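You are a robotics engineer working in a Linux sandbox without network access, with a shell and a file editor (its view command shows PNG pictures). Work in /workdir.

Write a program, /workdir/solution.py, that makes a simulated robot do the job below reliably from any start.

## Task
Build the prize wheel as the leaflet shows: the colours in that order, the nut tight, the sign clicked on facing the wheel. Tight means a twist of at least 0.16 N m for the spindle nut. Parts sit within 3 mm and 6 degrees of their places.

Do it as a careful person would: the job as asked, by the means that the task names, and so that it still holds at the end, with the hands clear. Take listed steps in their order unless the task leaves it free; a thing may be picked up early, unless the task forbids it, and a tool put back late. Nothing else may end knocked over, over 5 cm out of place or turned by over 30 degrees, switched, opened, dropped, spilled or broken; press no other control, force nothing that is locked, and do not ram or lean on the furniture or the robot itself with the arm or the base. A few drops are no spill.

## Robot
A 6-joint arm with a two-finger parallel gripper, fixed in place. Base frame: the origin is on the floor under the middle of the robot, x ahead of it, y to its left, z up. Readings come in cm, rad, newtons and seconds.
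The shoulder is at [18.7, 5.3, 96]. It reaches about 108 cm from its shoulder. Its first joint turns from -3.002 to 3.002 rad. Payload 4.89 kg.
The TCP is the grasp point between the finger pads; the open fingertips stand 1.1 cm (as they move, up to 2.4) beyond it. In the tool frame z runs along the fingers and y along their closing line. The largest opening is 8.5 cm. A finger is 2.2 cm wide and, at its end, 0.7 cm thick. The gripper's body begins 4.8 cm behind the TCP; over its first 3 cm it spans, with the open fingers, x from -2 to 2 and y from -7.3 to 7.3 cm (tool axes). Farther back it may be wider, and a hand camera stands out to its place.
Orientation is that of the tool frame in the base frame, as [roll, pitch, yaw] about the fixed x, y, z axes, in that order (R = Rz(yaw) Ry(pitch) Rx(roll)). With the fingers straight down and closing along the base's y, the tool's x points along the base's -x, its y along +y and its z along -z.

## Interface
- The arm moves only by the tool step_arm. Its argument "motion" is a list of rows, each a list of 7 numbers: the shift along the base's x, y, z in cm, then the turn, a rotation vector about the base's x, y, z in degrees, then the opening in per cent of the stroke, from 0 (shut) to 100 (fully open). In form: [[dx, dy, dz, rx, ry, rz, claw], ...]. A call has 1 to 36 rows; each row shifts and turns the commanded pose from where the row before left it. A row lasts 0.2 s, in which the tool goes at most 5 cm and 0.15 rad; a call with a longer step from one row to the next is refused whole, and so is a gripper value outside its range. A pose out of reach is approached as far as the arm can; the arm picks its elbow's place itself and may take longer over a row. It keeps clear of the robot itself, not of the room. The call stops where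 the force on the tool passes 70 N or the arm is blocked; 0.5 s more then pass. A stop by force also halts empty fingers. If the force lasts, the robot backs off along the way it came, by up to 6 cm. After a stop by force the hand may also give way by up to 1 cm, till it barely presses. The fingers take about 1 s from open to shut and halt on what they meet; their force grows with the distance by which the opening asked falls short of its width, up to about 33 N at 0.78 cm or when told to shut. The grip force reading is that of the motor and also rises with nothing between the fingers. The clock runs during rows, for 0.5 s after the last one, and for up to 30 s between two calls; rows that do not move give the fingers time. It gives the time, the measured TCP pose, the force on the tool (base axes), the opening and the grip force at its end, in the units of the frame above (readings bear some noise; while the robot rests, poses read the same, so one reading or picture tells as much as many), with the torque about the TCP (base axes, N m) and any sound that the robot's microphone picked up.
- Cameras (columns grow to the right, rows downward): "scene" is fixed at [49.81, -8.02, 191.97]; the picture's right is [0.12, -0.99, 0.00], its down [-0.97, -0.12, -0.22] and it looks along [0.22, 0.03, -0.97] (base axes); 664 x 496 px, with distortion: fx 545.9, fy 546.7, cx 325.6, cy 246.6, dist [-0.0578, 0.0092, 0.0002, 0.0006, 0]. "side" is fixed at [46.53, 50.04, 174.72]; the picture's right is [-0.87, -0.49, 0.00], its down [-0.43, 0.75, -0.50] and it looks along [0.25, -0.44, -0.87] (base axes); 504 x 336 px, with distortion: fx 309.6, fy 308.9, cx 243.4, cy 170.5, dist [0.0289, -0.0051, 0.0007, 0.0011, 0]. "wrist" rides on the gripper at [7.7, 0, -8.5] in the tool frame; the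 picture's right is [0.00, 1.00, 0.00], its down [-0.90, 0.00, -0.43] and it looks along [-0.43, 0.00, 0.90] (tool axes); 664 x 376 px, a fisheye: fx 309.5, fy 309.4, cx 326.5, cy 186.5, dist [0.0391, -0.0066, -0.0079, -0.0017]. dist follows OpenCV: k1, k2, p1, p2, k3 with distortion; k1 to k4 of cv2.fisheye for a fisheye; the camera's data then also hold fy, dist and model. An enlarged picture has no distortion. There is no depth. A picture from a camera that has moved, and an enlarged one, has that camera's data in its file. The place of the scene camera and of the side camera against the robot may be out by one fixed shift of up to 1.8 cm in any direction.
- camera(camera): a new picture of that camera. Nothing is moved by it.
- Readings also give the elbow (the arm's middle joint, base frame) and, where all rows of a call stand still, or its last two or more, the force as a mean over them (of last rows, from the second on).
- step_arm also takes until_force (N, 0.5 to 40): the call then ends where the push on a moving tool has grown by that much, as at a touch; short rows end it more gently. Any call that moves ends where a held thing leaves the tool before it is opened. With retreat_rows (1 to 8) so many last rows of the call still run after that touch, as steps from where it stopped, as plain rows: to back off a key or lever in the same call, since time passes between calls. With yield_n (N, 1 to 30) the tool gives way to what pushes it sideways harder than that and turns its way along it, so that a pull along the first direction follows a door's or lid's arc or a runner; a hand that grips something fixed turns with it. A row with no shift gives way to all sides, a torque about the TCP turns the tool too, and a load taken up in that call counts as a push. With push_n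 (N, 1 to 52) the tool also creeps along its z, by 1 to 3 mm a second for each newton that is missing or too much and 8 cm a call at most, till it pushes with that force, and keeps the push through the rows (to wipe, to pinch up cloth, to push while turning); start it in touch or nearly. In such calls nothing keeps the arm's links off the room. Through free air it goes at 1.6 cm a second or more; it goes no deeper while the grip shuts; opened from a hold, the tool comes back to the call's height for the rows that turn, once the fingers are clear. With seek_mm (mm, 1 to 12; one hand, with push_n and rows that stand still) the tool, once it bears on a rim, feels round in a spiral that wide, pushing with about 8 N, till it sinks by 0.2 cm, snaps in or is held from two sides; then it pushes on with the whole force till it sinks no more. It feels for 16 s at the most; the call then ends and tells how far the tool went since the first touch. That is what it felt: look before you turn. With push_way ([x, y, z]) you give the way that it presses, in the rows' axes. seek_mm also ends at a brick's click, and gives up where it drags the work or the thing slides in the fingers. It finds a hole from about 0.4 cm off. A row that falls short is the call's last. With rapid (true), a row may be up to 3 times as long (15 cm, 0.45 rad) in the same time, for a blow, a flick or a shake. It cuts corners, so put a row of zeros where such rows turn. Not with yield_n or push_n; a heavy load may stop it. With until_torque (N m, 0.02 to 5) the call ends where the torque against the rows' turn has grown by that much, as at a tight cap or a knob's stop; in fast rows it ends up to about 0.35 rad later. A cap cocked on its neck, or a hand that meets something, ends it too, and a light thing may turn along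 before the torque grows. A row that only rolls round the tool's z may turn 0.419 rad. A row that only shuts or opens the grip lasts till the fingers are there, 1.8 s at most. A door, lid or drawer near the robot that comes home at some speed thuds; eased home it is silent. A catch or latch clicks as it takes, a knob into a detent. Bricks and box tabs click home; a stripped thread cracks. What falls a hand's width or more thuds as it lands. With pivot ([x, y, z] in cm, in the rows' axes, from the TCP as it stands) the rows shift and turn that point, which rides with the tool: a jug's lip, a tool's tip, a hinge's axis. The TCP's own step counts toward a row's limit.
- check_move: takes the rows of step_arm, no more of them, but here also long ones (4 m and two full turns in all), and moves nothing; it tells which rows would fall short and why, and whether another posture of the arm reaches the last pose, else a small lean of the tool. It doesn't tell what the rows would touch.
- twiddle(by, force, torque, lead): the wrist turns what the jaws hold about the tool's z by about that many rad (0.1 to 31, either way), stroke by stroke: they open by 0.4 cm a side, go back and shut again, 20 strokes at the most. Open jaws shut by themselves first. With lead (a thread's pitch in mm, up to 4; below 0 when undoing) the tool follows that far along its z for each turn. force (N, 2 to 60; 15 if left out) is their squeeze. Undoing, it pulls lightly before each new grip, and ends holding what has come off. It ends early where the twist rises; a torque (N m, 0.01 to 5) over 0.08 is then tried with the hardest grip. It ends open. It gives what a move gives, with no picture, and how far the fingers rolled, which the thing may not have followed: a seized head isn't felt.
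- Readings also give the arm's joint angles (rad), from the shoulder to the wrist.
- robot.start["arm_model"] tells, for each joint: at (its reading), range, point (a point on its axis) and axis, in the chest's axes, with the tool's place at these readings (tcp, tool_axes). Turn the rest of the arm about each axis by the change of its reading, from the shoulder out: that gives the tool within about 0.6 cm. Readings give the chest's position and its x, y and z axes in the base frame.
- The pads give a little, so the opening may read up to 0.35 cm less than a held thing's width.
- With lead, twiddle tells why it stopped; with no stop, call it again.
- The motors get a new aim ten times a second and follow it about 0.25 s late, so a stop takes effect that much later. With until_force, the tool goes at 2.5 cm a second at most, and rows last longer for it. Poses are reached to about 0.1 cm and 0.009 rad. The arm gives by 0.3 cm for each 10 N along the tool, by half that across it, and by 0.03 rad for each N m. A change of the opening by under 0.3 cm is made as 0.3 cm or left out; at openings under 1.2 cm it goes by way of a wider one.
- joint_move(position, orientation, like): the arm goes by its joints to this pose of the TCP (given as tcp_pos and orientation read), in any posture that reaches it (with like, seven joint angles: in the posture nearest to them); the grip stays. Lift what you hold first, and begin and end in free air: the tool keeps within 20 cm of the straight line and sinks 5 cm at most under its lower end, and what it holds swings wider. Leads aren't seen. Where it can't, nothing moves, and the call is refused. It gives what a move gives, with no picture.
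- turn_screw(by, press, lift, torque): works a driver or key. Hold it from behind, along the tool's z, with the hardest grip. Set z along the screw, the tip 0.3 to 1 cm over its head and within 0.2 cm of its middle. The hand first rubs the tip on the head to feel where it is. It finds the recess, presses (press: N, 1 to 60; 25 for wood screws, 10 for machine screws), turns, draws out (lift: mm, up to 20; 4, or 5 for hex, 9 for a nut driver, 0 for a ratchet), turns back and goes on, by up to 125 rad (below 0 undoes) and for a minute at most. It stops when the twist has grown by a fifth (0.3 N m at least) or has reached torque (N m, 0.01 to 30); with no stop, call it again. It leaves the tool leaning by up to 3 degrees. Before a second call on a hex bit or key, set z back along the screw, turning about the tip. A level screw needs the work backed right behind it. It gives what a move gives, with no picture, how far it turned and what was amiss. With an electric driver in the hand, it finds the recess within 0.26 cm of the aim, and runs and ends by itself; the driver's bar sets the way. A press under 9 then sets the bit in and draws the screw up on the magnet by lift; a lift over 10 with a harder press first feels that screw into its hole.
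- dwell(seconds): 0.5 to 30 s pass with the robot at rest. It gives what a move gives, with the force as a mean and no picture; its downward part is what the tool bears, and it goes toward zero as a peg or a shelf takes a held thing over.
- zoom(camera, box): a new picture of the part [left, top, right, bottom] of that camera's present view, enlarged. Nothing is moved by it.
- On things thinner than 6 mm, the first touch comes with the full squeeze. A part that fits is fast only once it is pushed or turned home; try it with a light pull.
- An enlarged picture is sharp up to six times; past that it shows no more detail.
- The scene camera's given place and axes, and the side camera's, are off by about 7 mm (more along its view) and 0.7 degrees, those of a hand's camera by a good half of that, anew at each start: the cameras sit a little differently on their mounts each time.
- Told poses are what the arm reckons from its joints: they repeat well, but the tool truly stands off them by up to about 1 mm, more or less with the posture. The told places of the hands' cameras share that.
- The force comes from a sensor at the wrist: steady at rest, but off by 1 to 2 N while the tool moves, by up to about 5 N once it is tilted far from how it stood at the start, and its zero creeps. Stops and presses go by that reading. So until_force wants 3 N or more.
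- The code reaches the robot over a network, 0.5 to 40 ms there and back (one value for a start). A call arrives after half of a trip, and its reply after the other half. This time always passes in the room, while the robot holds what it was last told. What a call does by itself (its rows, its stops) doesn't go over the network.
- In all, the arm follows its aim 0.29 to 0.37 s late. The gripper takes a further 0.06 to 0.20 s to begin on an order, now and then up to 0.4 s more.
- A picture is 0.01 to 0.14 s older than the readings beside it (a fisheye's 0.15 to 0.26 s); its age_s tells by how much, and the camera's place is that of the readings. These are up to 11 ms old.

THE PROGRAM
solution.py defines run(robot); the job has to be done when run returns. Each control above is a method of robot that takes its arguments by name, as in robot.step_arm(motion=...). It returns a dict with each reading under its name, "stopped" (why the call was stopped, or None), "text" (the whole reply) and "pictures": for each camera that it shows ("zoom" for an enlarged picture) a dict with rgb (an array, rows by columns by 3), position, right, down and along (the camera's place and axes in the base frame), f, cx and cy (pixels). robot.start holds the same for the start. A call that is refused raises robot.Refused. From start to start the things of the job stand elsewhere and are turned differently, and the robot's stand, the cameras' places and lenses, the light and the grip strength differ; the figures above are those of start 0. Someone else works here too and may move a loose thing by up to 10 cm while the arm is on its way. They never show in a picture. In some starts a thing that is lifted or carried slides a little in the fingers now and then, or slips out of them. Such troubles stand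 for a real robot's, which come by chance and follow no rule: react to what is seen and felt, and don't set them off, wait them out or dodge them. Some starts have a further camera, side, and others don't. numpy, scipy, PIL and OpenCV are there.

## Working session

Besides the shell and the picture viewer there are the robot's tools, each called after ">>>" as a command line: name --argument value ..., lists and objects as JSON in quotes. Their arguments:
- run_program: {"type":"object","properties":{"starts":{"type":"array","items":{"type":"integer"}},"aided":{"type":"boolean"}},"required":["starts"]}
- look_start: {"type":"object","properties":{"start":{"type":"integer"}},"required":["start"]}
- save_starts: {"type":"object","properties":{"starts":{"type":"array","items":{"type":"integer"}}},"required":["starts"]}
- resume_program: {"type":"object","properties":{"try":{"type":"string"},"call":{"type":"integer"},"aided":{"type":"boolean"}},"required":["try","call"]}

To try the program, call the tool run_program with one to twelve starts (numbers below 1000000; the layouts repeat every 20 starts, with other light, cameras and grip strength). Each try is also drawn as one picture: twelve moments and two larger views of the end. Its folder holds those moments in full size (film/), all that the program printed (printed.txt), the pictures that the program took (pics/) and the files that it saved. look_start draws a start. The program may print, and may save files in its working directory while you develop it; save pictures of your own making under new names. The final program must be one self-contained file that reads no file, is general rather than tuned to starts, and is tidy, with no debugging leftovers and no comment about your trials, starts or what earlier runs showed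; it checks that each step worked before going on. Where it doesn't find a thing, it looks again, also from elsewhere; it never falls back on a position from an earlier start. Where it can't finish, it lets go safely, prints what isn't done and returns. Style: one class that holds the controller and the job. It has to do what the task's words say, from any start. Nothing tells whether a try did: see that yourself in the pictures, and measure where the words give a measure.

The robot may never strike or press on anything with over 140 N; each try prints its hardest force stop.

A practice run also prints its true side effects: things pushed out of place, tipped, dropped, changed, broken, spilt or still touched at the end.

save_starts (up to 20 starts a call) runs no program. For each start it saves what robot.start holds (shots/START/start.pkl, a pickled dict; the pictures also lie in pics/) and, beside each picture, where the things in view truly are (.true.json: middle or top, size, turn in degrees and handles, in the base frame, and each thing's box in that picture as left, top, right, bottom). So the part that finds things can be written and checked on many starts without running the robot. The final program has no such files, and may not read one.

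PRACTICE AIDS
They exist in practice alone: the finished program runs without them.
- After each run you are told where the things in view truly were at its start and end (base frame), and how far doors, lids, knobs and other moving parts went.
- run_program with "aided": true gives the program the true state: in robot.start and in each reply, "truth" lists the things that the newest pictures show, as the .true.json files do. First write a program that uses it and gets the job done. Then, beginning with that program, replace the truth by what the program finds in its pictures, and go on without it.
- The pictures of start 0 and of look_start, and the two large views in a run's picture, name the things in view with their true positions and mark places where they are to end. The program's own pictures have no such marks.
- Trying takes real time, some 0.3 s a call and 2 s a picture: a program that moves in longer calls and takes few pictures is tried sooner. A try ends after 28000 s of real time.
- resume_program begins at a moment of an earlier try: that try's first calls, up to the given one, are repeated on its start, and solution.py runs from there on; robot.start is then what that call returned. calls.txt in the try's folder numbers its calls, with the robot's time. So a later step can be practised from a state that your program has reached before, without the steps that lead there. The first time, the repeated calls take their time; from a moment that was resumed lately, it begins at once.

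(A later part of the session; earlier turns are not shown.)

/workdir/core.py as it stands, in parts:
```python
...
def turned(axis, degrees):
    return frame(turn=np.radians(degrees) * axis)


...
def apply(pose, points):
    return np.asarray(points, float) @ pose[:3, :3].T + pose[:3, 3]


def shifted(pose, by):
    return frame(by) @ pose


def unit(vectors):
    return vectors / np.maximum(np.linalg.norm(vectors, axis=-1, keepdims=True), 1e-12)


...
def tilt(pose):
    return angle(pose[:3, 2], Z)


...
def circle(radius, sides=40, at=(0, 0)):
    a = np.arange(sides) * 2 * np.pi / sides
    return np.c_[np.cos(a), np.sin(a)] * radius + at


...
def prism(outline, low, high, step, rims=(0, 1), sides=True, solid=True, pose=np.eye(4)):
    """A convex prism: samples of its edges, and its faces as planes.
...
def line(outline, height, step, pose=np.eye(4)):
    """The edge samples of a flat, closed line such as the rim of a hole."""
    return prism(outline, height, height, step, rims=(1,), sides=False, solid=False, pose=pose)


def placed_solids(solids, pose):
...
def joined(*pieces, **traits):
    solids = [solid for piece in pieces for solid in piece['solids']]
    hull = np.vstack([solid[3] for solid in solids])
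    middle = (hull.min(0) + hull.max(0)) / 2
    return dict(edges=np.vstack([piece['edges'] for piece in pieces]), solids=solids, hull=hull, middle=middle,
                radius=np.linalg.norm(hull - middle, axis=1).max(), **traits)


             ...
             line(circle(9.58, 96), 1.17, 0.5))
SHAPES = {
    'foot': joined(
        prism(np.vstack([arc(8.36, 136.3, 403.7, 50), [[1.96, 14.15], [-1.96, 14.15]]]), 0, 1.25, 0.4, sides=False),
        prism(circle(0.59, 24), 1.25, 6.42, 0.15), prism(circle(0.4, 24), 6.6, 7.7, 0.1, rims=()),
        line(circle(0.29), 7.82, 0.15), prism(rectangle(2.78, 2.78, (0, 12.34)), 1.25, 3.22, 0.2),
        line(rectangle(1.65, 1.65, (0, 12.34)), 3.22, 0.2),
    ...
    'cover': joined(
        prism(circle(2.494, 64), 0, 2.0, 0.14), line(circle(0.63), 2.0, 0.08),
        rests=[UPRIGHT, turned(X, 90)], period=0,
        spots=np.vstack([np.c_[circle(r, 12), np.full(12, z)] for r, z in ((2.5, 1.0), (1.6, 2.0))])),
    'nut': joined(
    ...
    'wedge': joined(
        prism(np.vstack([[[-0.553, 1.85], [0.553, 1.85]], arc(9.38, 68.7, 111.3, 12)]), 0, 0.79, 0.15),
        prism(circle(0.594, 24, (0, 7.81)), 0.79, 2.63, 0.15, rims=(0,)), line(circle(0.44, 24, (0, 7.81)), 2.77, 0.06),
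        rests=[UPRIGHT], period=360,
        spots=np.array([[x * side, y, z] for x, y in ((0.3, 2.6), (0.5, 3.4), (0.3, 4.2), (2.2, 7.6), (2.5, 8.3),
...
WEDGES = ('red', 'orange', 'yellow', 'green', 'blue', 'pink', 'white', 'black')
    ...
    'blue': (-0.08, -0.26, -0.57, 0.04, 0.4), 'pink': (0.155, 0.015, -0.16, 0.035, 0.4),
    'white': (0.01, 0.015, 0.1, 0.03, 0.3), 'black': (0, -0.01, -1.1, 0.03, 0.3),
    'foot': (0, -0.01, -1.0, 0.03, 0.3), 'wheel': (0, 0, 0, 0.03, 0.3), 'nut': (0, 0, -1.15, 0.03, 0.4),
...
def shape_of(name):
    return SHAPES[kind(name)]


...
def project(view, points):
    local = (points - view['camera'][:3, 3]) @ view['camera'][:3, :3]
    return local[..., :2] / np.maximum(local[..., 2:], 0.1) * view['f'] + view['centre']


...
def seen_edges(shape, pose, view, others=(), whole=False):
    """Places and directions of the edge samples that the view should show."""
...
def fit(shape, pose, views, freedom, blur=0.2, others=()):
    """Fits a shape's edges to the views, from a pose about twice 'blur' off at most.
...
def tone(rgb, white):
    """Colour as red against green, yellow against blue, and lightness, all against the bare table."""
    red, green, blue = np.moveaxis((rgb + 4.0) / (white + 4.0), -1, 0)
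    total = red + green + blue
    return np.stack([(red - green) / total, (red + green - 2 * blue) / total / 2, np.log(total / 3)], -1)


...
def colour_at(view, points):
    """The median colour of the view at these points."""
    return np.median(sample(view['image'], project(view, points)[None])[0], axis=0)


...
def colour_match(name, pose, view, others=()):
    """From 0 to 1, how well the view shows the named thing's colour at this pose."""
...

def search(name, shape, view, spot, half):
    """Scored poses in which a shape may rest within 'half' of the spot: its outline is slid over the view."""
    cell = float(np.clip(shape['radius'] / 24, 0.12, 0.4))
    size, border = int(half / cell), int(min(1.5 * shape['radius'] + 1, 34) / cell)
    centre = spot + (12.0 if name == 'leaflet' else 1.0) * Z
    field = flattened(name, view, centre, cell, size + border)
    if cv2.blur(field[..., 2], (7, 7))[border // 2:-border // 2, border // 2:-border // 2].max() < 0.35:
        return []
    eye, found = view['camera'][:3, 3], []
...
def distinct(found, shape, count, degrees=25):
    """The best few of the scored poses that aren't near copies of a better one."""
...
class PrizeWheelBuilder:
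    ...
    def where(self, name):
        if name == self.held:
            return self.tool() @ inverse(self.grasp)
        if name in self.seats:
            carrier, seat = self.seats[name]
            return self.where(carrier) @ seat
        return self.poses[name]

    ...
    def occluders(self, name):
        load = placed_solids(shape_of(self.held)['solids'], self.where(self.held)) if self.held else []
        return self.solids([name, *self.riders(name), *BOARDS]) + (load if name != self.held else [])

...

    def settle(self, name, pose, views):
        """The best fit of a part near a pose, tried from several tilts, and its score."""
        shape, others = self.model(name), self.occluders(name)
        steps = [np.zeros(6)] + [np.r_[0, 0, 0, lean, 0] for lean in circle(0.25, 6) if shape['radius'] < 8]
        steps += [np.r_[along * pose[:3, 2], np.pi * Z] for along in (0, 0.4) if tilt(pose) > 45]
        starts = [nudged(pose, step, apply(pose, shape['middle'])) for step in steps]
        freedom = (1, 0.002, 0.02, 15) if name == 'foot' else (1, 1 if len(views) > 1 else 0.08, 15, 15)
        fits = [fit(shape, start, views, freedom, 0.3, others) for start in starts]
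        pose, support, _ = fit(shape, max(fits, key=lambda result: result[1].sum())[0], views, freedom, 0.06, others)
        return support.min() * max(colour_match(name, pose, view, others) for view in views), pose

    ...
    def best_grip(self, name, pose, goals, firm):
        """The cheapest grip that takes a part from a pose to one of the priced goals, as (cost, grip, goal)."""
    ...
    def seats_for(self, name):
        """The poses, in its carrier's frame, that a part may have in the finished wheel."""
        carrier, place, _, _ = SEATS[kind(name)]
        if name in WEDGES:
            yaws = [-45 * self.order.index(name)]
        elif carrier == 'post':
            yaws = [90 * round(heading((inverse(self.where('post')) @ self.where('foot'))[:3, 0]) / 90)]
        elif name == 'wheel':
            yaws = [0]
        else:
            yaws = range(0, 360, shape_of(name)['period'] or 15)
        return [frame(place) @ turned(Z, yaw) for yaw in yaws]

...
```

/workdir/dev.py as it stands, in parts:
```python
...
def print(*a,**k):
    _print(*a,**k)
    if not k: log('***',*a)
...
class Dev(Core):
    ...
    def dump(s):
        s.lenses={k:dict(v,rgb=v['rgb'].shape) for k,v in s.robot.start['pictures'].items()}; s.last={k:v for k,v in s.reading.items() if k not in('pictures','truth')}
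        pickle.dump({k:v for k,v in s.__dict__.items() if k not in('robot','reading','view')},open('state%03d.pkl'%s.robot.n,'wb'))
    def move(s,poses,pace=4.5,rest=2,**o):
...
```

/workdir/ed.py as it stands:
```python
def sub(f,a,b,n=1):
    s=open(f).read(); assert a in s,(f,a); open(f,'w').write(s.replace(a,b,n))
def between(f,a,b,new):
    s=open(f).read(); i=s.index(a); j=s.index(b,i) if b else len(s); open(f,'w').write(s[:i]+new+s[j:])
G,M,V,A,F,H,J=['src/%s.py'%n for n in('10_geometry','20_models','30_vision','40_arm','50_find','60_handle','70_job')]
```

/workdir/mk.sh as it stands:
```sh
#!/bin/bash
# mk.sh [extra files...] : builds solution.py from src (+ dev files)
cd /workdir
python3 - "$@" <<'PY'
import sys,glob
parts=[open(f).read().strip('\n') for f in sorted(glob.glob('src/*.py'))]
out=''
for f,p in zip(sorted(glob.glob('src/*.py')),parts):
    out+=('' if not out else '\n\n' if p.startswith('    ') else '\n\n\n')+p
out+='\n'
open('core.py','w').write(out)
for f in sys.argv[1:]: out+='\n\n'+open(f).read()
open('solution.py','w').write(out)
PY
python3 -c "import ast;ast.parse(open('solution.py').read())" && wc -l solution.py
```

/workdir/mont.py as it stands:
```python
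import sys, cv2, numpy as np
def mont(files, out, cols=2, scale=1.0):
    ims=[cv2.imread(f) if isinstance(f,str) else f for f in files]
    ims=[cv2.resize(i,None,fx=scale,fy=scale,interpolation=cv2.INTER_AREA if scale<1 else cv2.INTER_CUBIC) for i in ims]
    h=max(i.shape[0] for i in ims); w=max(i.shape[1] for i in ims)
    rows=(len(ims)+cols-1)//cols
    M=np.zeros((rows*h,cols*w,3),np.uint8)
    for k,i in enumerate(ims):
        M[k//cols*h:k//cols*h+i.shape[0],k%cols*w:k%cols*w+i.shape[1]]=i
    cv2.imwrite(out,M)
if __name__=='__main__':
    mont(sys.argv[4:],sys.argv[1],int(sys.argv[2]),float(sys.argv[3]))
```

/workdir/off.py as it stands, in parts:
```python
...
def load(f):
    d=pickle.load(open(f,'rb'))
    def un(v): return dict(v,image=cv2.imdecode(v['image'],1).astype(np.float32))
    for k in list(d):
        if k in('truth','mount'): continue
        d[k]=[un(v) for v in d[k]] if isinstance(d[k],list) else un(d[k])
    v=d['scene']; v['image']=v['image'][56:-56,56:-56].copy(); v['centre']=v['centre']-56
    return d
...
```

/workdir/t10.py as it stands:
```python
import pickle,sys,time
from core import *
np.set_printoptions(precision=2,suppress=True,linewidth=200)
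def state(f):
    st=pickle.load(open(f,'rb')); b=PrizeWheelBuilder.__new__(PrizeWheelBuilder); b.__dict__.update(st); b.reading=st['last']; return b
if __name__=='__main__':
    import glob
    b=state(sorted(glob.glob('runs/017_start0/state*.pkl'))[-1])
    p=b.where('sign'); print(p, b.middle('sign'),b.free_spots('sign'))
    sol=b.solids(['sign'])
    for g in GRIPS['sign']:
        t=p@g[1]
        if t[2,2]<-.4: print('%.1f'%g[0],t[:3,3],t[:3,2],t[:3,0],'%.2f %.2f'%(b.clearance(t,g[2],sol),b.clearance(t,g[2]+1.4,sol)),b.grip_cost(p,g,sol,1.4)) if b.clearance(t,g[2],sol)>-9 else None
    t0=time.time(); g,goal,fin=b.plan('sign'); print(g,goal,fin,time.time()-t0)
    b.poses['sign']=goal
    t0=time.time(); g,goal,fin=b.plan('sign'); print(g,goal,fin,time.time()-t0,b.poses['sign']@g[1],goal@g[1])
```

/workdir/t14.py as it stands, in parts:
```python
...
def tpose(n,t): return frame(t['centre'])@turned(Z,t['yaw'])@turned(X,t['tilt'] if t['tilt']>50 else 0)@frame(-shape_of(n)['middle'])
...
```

```bash
cd /workdir && ls runs/027_start16/*.pkl | tr '\n' ' '; sed -n 236,242p runs/027_start16/calls.txt | cut -c1-200; python3 - <<'E'
from t14 import *
b=state('runs/027_start16/state231.pkl') if glob.glob('runs/027_start16/state231.pkl') else state([f for f in sorted(glob.glob('runs/027_start16/state*.pkl')) if int(f[-7:-4])<235][-1])
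b.poses['sign']=tpose('sign',dict(centre=[96.3,37.2,75.93],yaw=-68,tilt=102.2))
p=b.where('sign'); c,g,_=b.best_grip('sign',p,[(0,p)],False); print(c,g[0],g[2],p@g[1],g[1])
E
ls runs/027_start16/d23*
```

```text
runs/027_start16/drops.pkl runs/027_start16/state039.pkl runs/027_start16/state061.pkl runs/027_start16/state065.pkl runs/027_start16/state083.pkl runs/027_start16/state087.pkl runs/027_start16/state104.pkl runs/027_start16/state108.pkl runs/027_start16/state125.pkl runs/027_start16/state129.pkl runs/027_start16/state146.pkl runs/027_start16/state150.pkl runs/027_start16/state167.pkl runs/027_start16/state191.pkl runs/027_start16/state211.pkl runs/027_start16/state231.pkl runs/027_start16/state264.pkl runs/027_start16/state284.pkl runs/027_start16/state304.pkl runs/027_start16/state324.pkl runs/027_start16/state344.pkl 236 441.0 s step_arm
237 442.8 s step_arm
238 442.8 s zoom
239 445.9 s step_arm
240 448.0 s step_arm
241 450.1 s step_arm
242 452.0 s step_arm
1.9818216862374431 2.9 6.95 [[-0.86 -0.37  0.35 95.59]
 [-0.35  0.93  0.14 36.91]
 [-0.38  0.   -0.93 77.16]
 [ 0.    0.    0.    1.  ]] [[-0.   -1.    0.   -0.  ]
 [-0.17  0.   -0.98  1.37]
 [ 0.98 -0.   -0.17  3.47]
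 [ 0.    0.    0.    1.  ]]
runs/027_start16/d235_loc_sign.jpg
runs/027_start16/d238_refit_sign.jpg
```

```bash
cd /workdir && ls runs/027_start16/ | grep -v -E '^(d[0-9]|state)'; ls runs/027_start16/pics | sed -n '/^2[34]/p' | head; python3 mont.py v/a.png 2 0.7 runs/027_start16/d235_loc_sign.jpg runs/027_start16/d238_refit_sign.jpg; grep -n -E 'plan sign|located sign' runs/02[0-6]_start*/log.txt | grep -B1 'width 6' | grep plan | cut -c6-110
```

```text
calls.txt
drops.pkl
film
film.png
log.txt
pics
printed.txt
solution.py
237_zoom.json
237_zoom.png
239_zoom.json
239_zoom.png
242_zoom.json
242_zoom.png
244_zoom.json
244_zoom.png
246_zoom.json
246_zoom.png
020_start4/log.txt:134:  plan sign False price 2.80 width 6.95 tool tilt 18 -> 7  10.2s [44.16 35.43 77.5
020_start4/log.txt:139:  plan sign False price 3.60 width 6.95 tool tilt 53 -> 50  0.5s [46.64 36.94 75.8
021_start1/log.txt:148:  plan sign False price 5.10 width 6.95 tool tilt 40 -> 50  0.3s [51.25 33.73 75.8
021_start5/log.txt:146:  plan sign False price 3.60 width 6.95 tool tilt 53 -> 50  0.5s [56.72 37.12 75.8
021_start9/log.txt:149:  plan sign False price 2.80 width 6.95 tool tilt 3 -> 7  9.4s [ 53.05 -18.78  77.
021_start9/log.txt:154:  plan sign False price 3.60 width 6.95 tool tilt 53 -> 50  0.4s [56.79 41.18 75.8
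023_start11/log.txt:161:  plan sign False price 6.48 width 6.10 tool tilt 12 -> 12  12.1s [63.34 30.47 77
023_start11/log.txt:166:  plan sign False price 3.70 width 6.95 tool tilt 43 -> 60  0.7s [60.97 32.16 75.
023_start13/log.txt:159:  plan sign False price 3.20 width 6.95 tool tilt 43 -> 60  0.4s [ 61.56 -19.94  
023_start3/log.txt:156:  plan sign False price 3.70 width 6.95 tool tilt 42 -> 60  0.4s [51.61 32.03 75.8
023_start6/log.txt:158:  plan sign False price 4.70 width 6.95 tool tilt 43 -> 60  0.4s [66.57 31.98 75.8
023_start7/log.txt:149:  plan sign False price 4.20 width 6.95 tool tilt 29 -> 60  0.6s [61.56 22.   75.9
023_start8/log.txt:149:  plan sign False price 3.70 width 6.95 tool tilt 42 -> 60  0.5s [56.65 22.01 75.8
```

View /workdir/v/a.png

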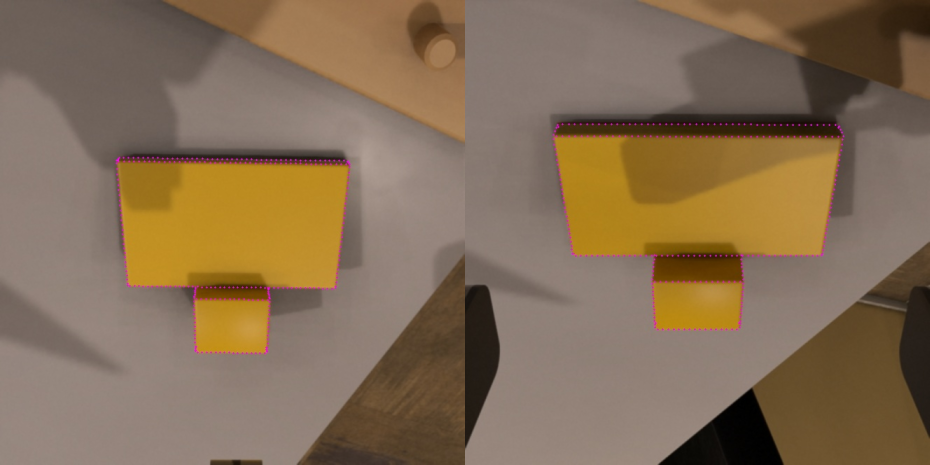

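```bash
cd /workdir && python3 - <<'E'
from ed import *
sub(V,"def search(name, shape, view, spot, half):",'''def attitudes(shape):
    """Turns, about 26 degrees apart, in which a shape that has fallen may lie or lean."""
    return [turned(X, lean) @ turned(Z, spin) for lean in (0, 22, 45, 68, 90, 115, 140, 162, 180) for spin in
            np.linspace(0, shape['period'], 1 + int(shape['period'] / 27 * np.sin(np.radians(lean))), endpoint=False)]


def search(name, shape, view, spot, half):''')
sub(F,"    def settle(self, name, pose, views):",'''    def hunt(self, name, views, spot, half):
        """The best match, in any attitude and at any height, that two pictures have for a part near the spot."""
        shape, others, eye = dict(shape_of(name), rests=attitudes(shape_of(name))), self.occluders(name), views[0]['camera'][:3, 3]
        found = []
        for _, pose in distinct(search(name, shape, views[0], spot, half), shape, 40):
            sight = apply(pose, shape['middle']) - eye
            lowest = apply(pose, shape['hull'])[:, 2].min()
            for height in self.table + np.arange(0, 6.5, 0.8):
                start = shifted(pose, sight * (height - lowest) / sight[2])
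                colour = min(colour_match(name, start, view, others) for view in views)
                found.append((colour, start))
        return found

    def settle(self, name, pose, views):''')
E
./mk.sh; cat > t15.py <<'E'
from t10 import *
import glob
def samples():
    for f in sorted(glob.glob('runs/027_start*/drops.pkl')):
        for o in pickle.load(open(f,'rb')):
            if o['truth']['centre'][2]>88: continue
            b=state(f.replace('drops','state%03d'%o['state']))
            yield f[9:-10],b,o['name'],[dict(v,image=cv2.imdecode(v['image'],1).astype(np.float32)) for v in o['views']],o['spot'],o['truth']
def draw(b,n,pose,v):
    im=v['image'].astype(np.uint8).copy()
    if pose is not None:
        for x,y in project(v,seen_edges(shape_of(n),pose,v,b.occluders(n))[0]): cv2.circle(im,(int(round(x)),int(round(y))),1,(255,0,255),-1)
    return im[...,::-1]
if __name__=='__main__':
    ims=[]
    for run,b,n,vs,spot,t in samples():
        if 15<t['tilt']<100 or t['tilt']>110:
            print(run,n,t['centre'],t['tilt'],spot)
            for v in vs[:2]:
                x,y=project(v,np.array(t['centre'])).astype(int); im=cv2.copyMakeBorder(draw(b,n,None,v),200,200,200,200,0)
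                ims.append(cv2.resize(im[y+60:y+340,x+60:x+340],(220,220),interpolation=cv2.INTER_AREA))
    ims+=[0*ims[0]]*(-len(ims)%6)
    cv2.imwrite('v/a.png',np.vstack([np.hstack(ims[k:k+6]) for k in range(0,len(ims),6)]))
E
python3 t15.py
```

```text
1485 solution.py
start16 pink [69.2, -5.7, 80.8] 20 [70.38 -6.72 76.97]
start16 black [70.5, -17.1, 77.3] 42 [ 70.8  -14.75  76.97]
start16 cover [68.8, 13.9, 76.0] 180 [70.78  7.03 76.97]
start16 post [73.0, 11.8, 75.8] 90 [77.94  7.15 76.97]
start16 arrow [85.8, -14.3, 75.6] 180 [82.08 -9.36 76.97]
start17 orange [73.0, -12.6, 76.9] 17 [ 71.02 -11.78  76.89]
start17 sign [55.1, -9.1, 79.5] 95 [55.5  -8.92 76.89]
start18 black [60.1, -18.2, 78.6] 44 [ 58.97 -13.62  76.96]
start18 cover [77.7, 5.7, 76.0] 180 [69.15 -0.48 76.96]
start19 black [85.2, -14.0, 78.9] 60 [ 84.94 -11.16  76.92]
start19 yellow [95.2, -34.1, 75.8] 140 [ 80.81 -16.58  76.92]
start19 orange [84.1, -18.8, 77.0] 90 [ 85.79 -11.83  76.92]
```

View /workdir/v/a.png

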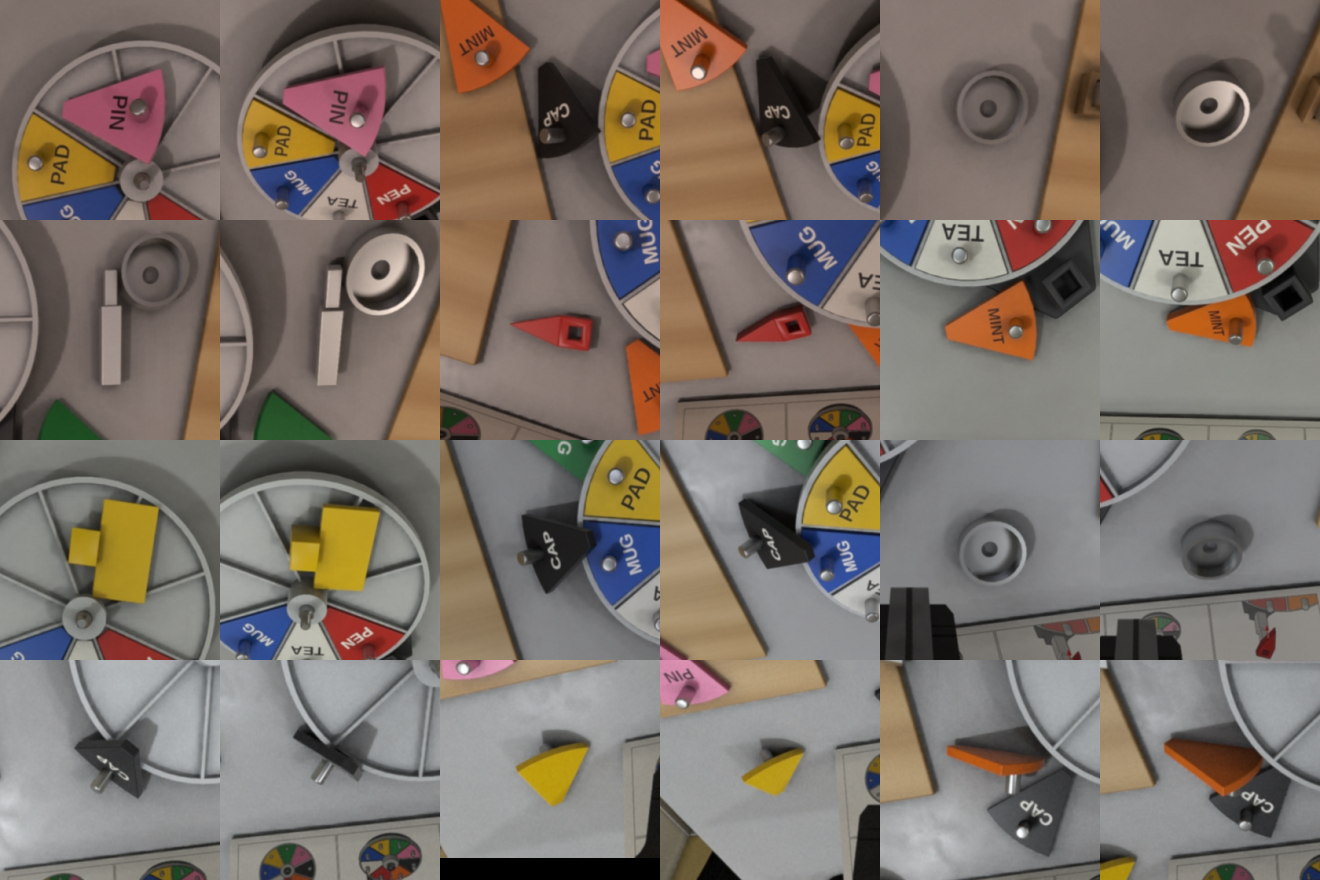

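```bash
cd /workdir && python3 - <<'E'
from ed import *
between(F,"    def hunt(self","    def settle(",'''    def hunt(self, name, views, spot, half):
        """The best match, in any attitude and at any height, that two pictures have for a part near the spot."""
        shape, others = dict(shape_of(name), rests=attitudes(shape_of(name))), self.occluders(name)
        eye, free = views[0]['camera'][:3, 3], (1, 1, 20, 20)
        starts = [pose for _, pose in distinct(search(name, shape, views[0], spot, half), shape, 60)]
        found = [self.scored(name, fit(shape, pose, views[:1], free, 0.4), views[:1], []) for pose in starts]
        starts = []
        for _, pose in distinct(found, shape, 12):
            sight, lowest = apply(pose, shape['middle']) - eye, apply(pose, shape['hull'])[:, 2].min()
            starts += [shifted(pose, sight * (self.table + height - lowest) / sight[2]) for height in np.arange(0, 7.5, 0.9)]
        found = [self.scored(name, fit(shape, pose, views, free, 0.3, others), views, others) for pose in starts]
        return max(found, key=lambda entry: entry[0], default=(0, None))

    @staticmethod
    def scored(name, fitted, views, others):
        """A fit's pose, with a score for its edges, its colour and, on a wedge, its peg."""
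        pose, support, _ = fitted
        score = support.min() * max(colour_match(name, pose, view, others) for view in views)
        if name in WEDGES and tilt(pose) < 30:
            score *= min(1.0, 0.4 + fit(PEG, pose, views, [0.01] * 4, 0.03, others)[1].max())
        return score, pose

''')
sub(M,"SHAPES = {","PEG = joined(prism(circle(0.594, 24, (0, 7.81)), 0.79, 2.63, 0.15, rims=(0,)),\n             line(circle(0.44, 24, (0, 7.81)), 2.77, 0.06))\nSHAPES = {")
sub(M,"""0, 0.79, 0.15),
        prism(circle(0.594, 24, (0, 7.81)), 0.79, 2.63, 0.15, rims=(0,)), line(circle(0.44, 24, (0, 7.81)), 2.77, 0.06),
""","""0, 0.79, 0.15), PEG,
""")
sub(M,"line(circle(0.63), 2.0, 0.08),","line(circle(0.63), 2.0, 0.08), line(circle(2.12), 0, 0.2),")
sub(M,"((2.5, 1.0), (1.6, 2.0))","((1.6, 0), (2.5, 1.0), (1.6, 2.0))")
E
./mk.sh; cat > t16.py <<'E'
from t15 import *
k=int(sys.argv[1])
for i,(run,b,n,vs,spot,t) in enumerate(samples()):
    if i%2!=k: continue
    t0=time.time(); sc,p=b.hunt(n,vs[:2],spot,12)
    e=apply(p,shape_of(n)['middle'])-t['centre'] if p is not None else np.ones(3)*99
    ok=np.linalg.norm(e)<.6 and min(abs(tilt(p)-t['tilt']),abs(180-tilt(p)-t['tilt']) if n=='arrow' else 99)<8
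    print(i,run,n,t['tilt'],'%.2f'%sc,'OK' if ok else ('BAD',e.round(1),round(tilt(p)) if p is not None else 0),'%.0fs'%(time.time()-t0),flush=True)
    if not ok: cv2.imwrite('v/bad%02d.jpg'%i,np.hstack([draw(b,n,p,v) for v in vs[:2]]))
E
rm -f v/bad*; export OMP_NUM_THREADS=1 OPENBLAS_NUM_THREADS=1; python3 t16.py 0 > /tmp/o0 & python3 t16.py 1 > /tmp/o1; wait; sort -n /tmp/o0 /tmp/o1 | paste - - | column -t -s$'\t'
```

```text
1495 solution.pybash: column: command not found
```

```bash
cd /workdir && sort -n /tmp/o0 /tmp/o1 | paste - -
```

```text
0 start16 pink 20 0.82 ('BAD', array([ 0.5,  0.4, -2. ]), 161) 15s	1 start16 black 42 0.49 ('BAD', array([ 1.4, -0.6,  0.7]), 97) 15s
2 start16 orange 0 0.84 ('BAD', array([-0.1, -0.1, -2.2]), 179) 15s	3 start16 cover 180 0.76 OK 4s
4 start16 green 12 0.79 ('BAD', array([ 0.1, -0.4, -2. ]), 168) 15s	5 start16 post 90 0.83 OK 8s
6 start16 nut 0 0.88 OK 4s	7 start16 arrow 180 0.76 ('BAD', array([-4. , 15. ,  2.6]), 164) 11s
8 start17 orange 17 0.71 OK 15s	9 start17 sign 95 0.86 OK 10s
10 start17 pink 9 0.87 ('BAD', array([ 0.2,  0.1, -2.5]), 175) 15s	11 start17 nut 0 0.86 OK 4s
12 start17 yellow 10 0.81 OK 15s	13 start17 green 4 0.89 ('BAD', array([-0.1, -0.1, -2.1]), 177) 15s
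14 start17 black 0 0.83 ('BAD', array([-0.1,  0.1, -1.9]), 178) 15s	15 start17 arrow 0 0.85 OK 11s
16 start18 green 0 0.92 ('BAD', array([ 0., -0., -2.]), 179) 15s	17 start18 black 44 0.35 ('BAD', array([ 7.2, -3.7,  1.8]), 105) 15s
18 start18 nut 0 0.51 ('BAD', array([31.2,  0.7, 77.4]), 100) 4s	19 start18 cover 180 0.78 OK 4s
20 start18 orange 8 0.90 ('BAD', array([-0.3, -0. , -2. ]), 173) 15s	21 start18 pink 0 0.85 ('BAD', array([-0., -0., -2.]), 179) 15s
22 start18 arrow 0 0.83 OK 10s	23 start18 sign 103 0.75 OK 10s
24 start19 black 60 0.44 ('BAD', array([-3.3, -1.2, -1.6]), 84) 15s	25 start19 green 0 0.81 ('BAD', array([ 0.1, -0. , -2. ]), 180) 15s
26 start19 blue 0 0.90 ('BAD', array([ 0.1, -0. , -2.1]), 179) 14s	27 start19 cover 0 0.86 OK 4s
28 start19 sign 103 0.81 OK 10s	29 start19 yellow 140 0.44 ('BAD', array([-26.7,  12.1,   4.1]), 104) 15s
30 start19 pink 0 0.84 ('BAD', array([ 0.1,  0. , -2.1]), 179) 14s	31 start19 arrow 0 0.82 OK 11s
32 start19 nut 0 0.84 OK 4s	33 start19 orange 90 0.79 OK 15s
```

```bash
cd /workdir && cat > t17.py <<'E'
from t15 import *
for i,(run,b,n,vs,spot,t) in enumerate(samples()):
    if i not in map(int,sys.argv[1:]): continue
    shape=dict(shape_of(n),rests=attitudes(shape_of(n))); others=b.occluders(n)
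    c=np.array(t['centre']); print(i,n,[tone(colour_at(v,c[None]+[[.5,0,0],[-.5,0,0],[0,.6,0],[0,-.6,0],[0,0,0]]),v['white']) for v in vs])
    f=distinct(search(n,shape,vs[0],spot,12),shape,60)
    def miss(p):
        d=apply(p,shape['middle'])-vs[0]['camera'][:3,3]; e=c-vs[0]['camera'][:3,3]
        return np.linalg.norm(np.cross(unit(d),e))
    for k,(s,p) in enumerate(f):
        if miss(p)<1.2 and abs(tilt(p)-t['tilt'])<25:
            q,sup,_=fit(shape,p,vs[:1],(1,1,20,20),.4)
            print('   rank',k,'%.2f'%s,'tilt %.0f -> %.0f'%(tilt(p),tilt(q)),sup,'col %.2f'%colour_match(n,q,vs[0]),apply(q,shape['middle'])-c)
    print('  top %.2f last %.2f'%(f[0][0],f[-1][0]))
E
python3 t17.py 1 7 17 24
```

```text
1 black [array([ 0.05,  0.07, -1.37], dtype=float32), array([ 0.02,  0.03, -0.73], dtype=float32), array([ 0.01, -0.  , -1.08], dtype=float32)]
  top 0.91 last 0.81
7 arrow [array([ 0.31,  0.16, -0.47], dtype=float32), array([ 0.35,  0.19, -0.54], dtype=float32), array([ 0.27,  0.14, -0.33], dtype=float32)]
   rank 4 1.02 tilt 162 -> 177 [0.88] col 1.00 [-0.04 -0.06 -0.07]
   rank 7 0.99 tilt 162 -> 172 [0.9] col 1.00 [ 0.   -0.06 -0.03]
  top 1.05 last 0.80
17 black [array([ 0.01,  0.  , -1.58], dtype=float32), array([ 0.01,  0.02, -0.74], dtype=float32), array([ 0.01,  0.01, -0.68], dtype=float32)]
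  top 1.08 last 0.89
24 black [array([-0.  ,  0.  , -0.96], dtype=float32), array([ 0.01, -0.  , -0.32], dtype=float32), array([ 0.01,  0.01, -1.03], dtype=float32)]
  top 0.93 last 0.79
```

```bash
cd /workdir && python3 - <<'E'
from ed import *
sub(F,"""        shape, others = dict(shape_of(name), rests=attitudes(shape_of(name))), self.occluders(name)
        eye, free = views[0]['camera'][:3, 3], (1, 1, 20, 20)
        starts = [pose for _, pose in distinct(search(name, shape, views[0], spot, half), shape, 60)]
""","""        shape, others, eye, free = shape_of(name), self.occluders(name), views[0]['camera'][:3, 3], (1, 1, 20, 20)
        rests = attitudes(shape)
        starts = [pose for rest in rests for _, pose in
                  distinct(search(name, dict(shape, rests=[rest]), views[0], spot, half), shape, 200 // len(rests))]
""")
sub(F,"""        if name in WEDGES and tilt(pose) < 30:
            score *= min(1.0, 0.4 + fit(PEG, pose, views, [0.01] * 4, 0.03, others)[1].max())
""","""        if name in WEDGES:
            plate = placed_solids(SHAPES['wedge']['solids'][:1], pose)
            score *= min(1.0, 0.55 + 0.8 * fit(PEG, pose, views, [0.01] * 4, 0.03, others + plate)[1].max())
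""")
sub(F,"distinct(found, shape, 12)","distinct(found, shape, 16)")
sub(M,"'black': (0, -0.01, -1.1, 0.03, 0.3)","'black': (0, -0.01, -1.1, 0.03, 0.4)")
sub('t16.py',"    if i%2!=k: continue","    if i%2!=k or i in(18,) or (len(sys.argv)>2 and str(i) not in sys.argv[2:]): continue\n    if i==29: spot=np.r_[t['centre'][:2],spot[2]]")
E
./mk.sh; cat > r16.sh <<'E'
rm -f v/bad*; export OMP_NUM_THREADS=1 OPENBLAS_NUM_THREADS=1; python3 t16.py 0 $@ > /tmp/o0 & python3 t16.py 1 $@ > /tmp/o1; wait; sort -n /tmp/o0 /tmp/o1 | sed 's/start//' | paste - - -
E
bash r16.sh
```

```text
1497 solution.py
0 16 pink 20 0.80 OK 20s	1 16 black 42 0.71 OK 19s	2 16 orange 0 0.80 OK 19s
3 16 cover 180 0.76 OK 6s	4 16 green 12 0.76 OK 20s	5 16 post 90 0.95 ('BAD', array([  1.1, -10. ,   0.8]), 86) 11s
6 16 nut 0 0.88 OK 7s	7 16 arrow 180 0.76 OK 14s	8 17 orange 17 0.71 OK 22s
9 17 sign 95 0.87 OK 15s	10 17 pink 9 0.77 OK 21s	11 17 nut 0 0.86 OK 7s
12 17 yellow 10 0.81 OK 21s	13 17 green 4 0.84 OK 21s	14 17 black 0 0.74 OK 20s
15 17 arrow 0 0.87 OK 16s	16 18 green 0 0.77 OK 20s	17 18 black 44 0.78 OK 21s
19 18 cover 180 0.78 OK 7s	20 18 orange 8 0.85 OK 19s	21 18 pink 0 0.84 OK 20s
22 18 arrow 0 0.83 OK 15s	23 18 sign 103 0.75 OK 14s	24 19 black 60 0.47 ('BAD', array([ 7.6,  6.2, -1.1]), 128) 18s
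25 19 green 0 0.73 OK 19s	26 19 blue 0 0.84 OK 18s	27 19 cover 0 0.85 OK 6s
28 19 sign 103 0.81 OK 13s	29 19 yellow 140 0.89 OK 18s	30 19 pink 0 0.82 OK 19s
31 19 arrow 0 0.83 OK 14s	32 19 nut 0 0.84 OK 6s	33 19 orange 90 0.46 ('BAD', array([-0.4,  1. ,  0.9]), 87) 18s
```

```bash
cd /workdir && python3 mont.py v/a.png 1 0.6 v/bad05.jpg v/bad33.jpg
```

```text
(no output)
```

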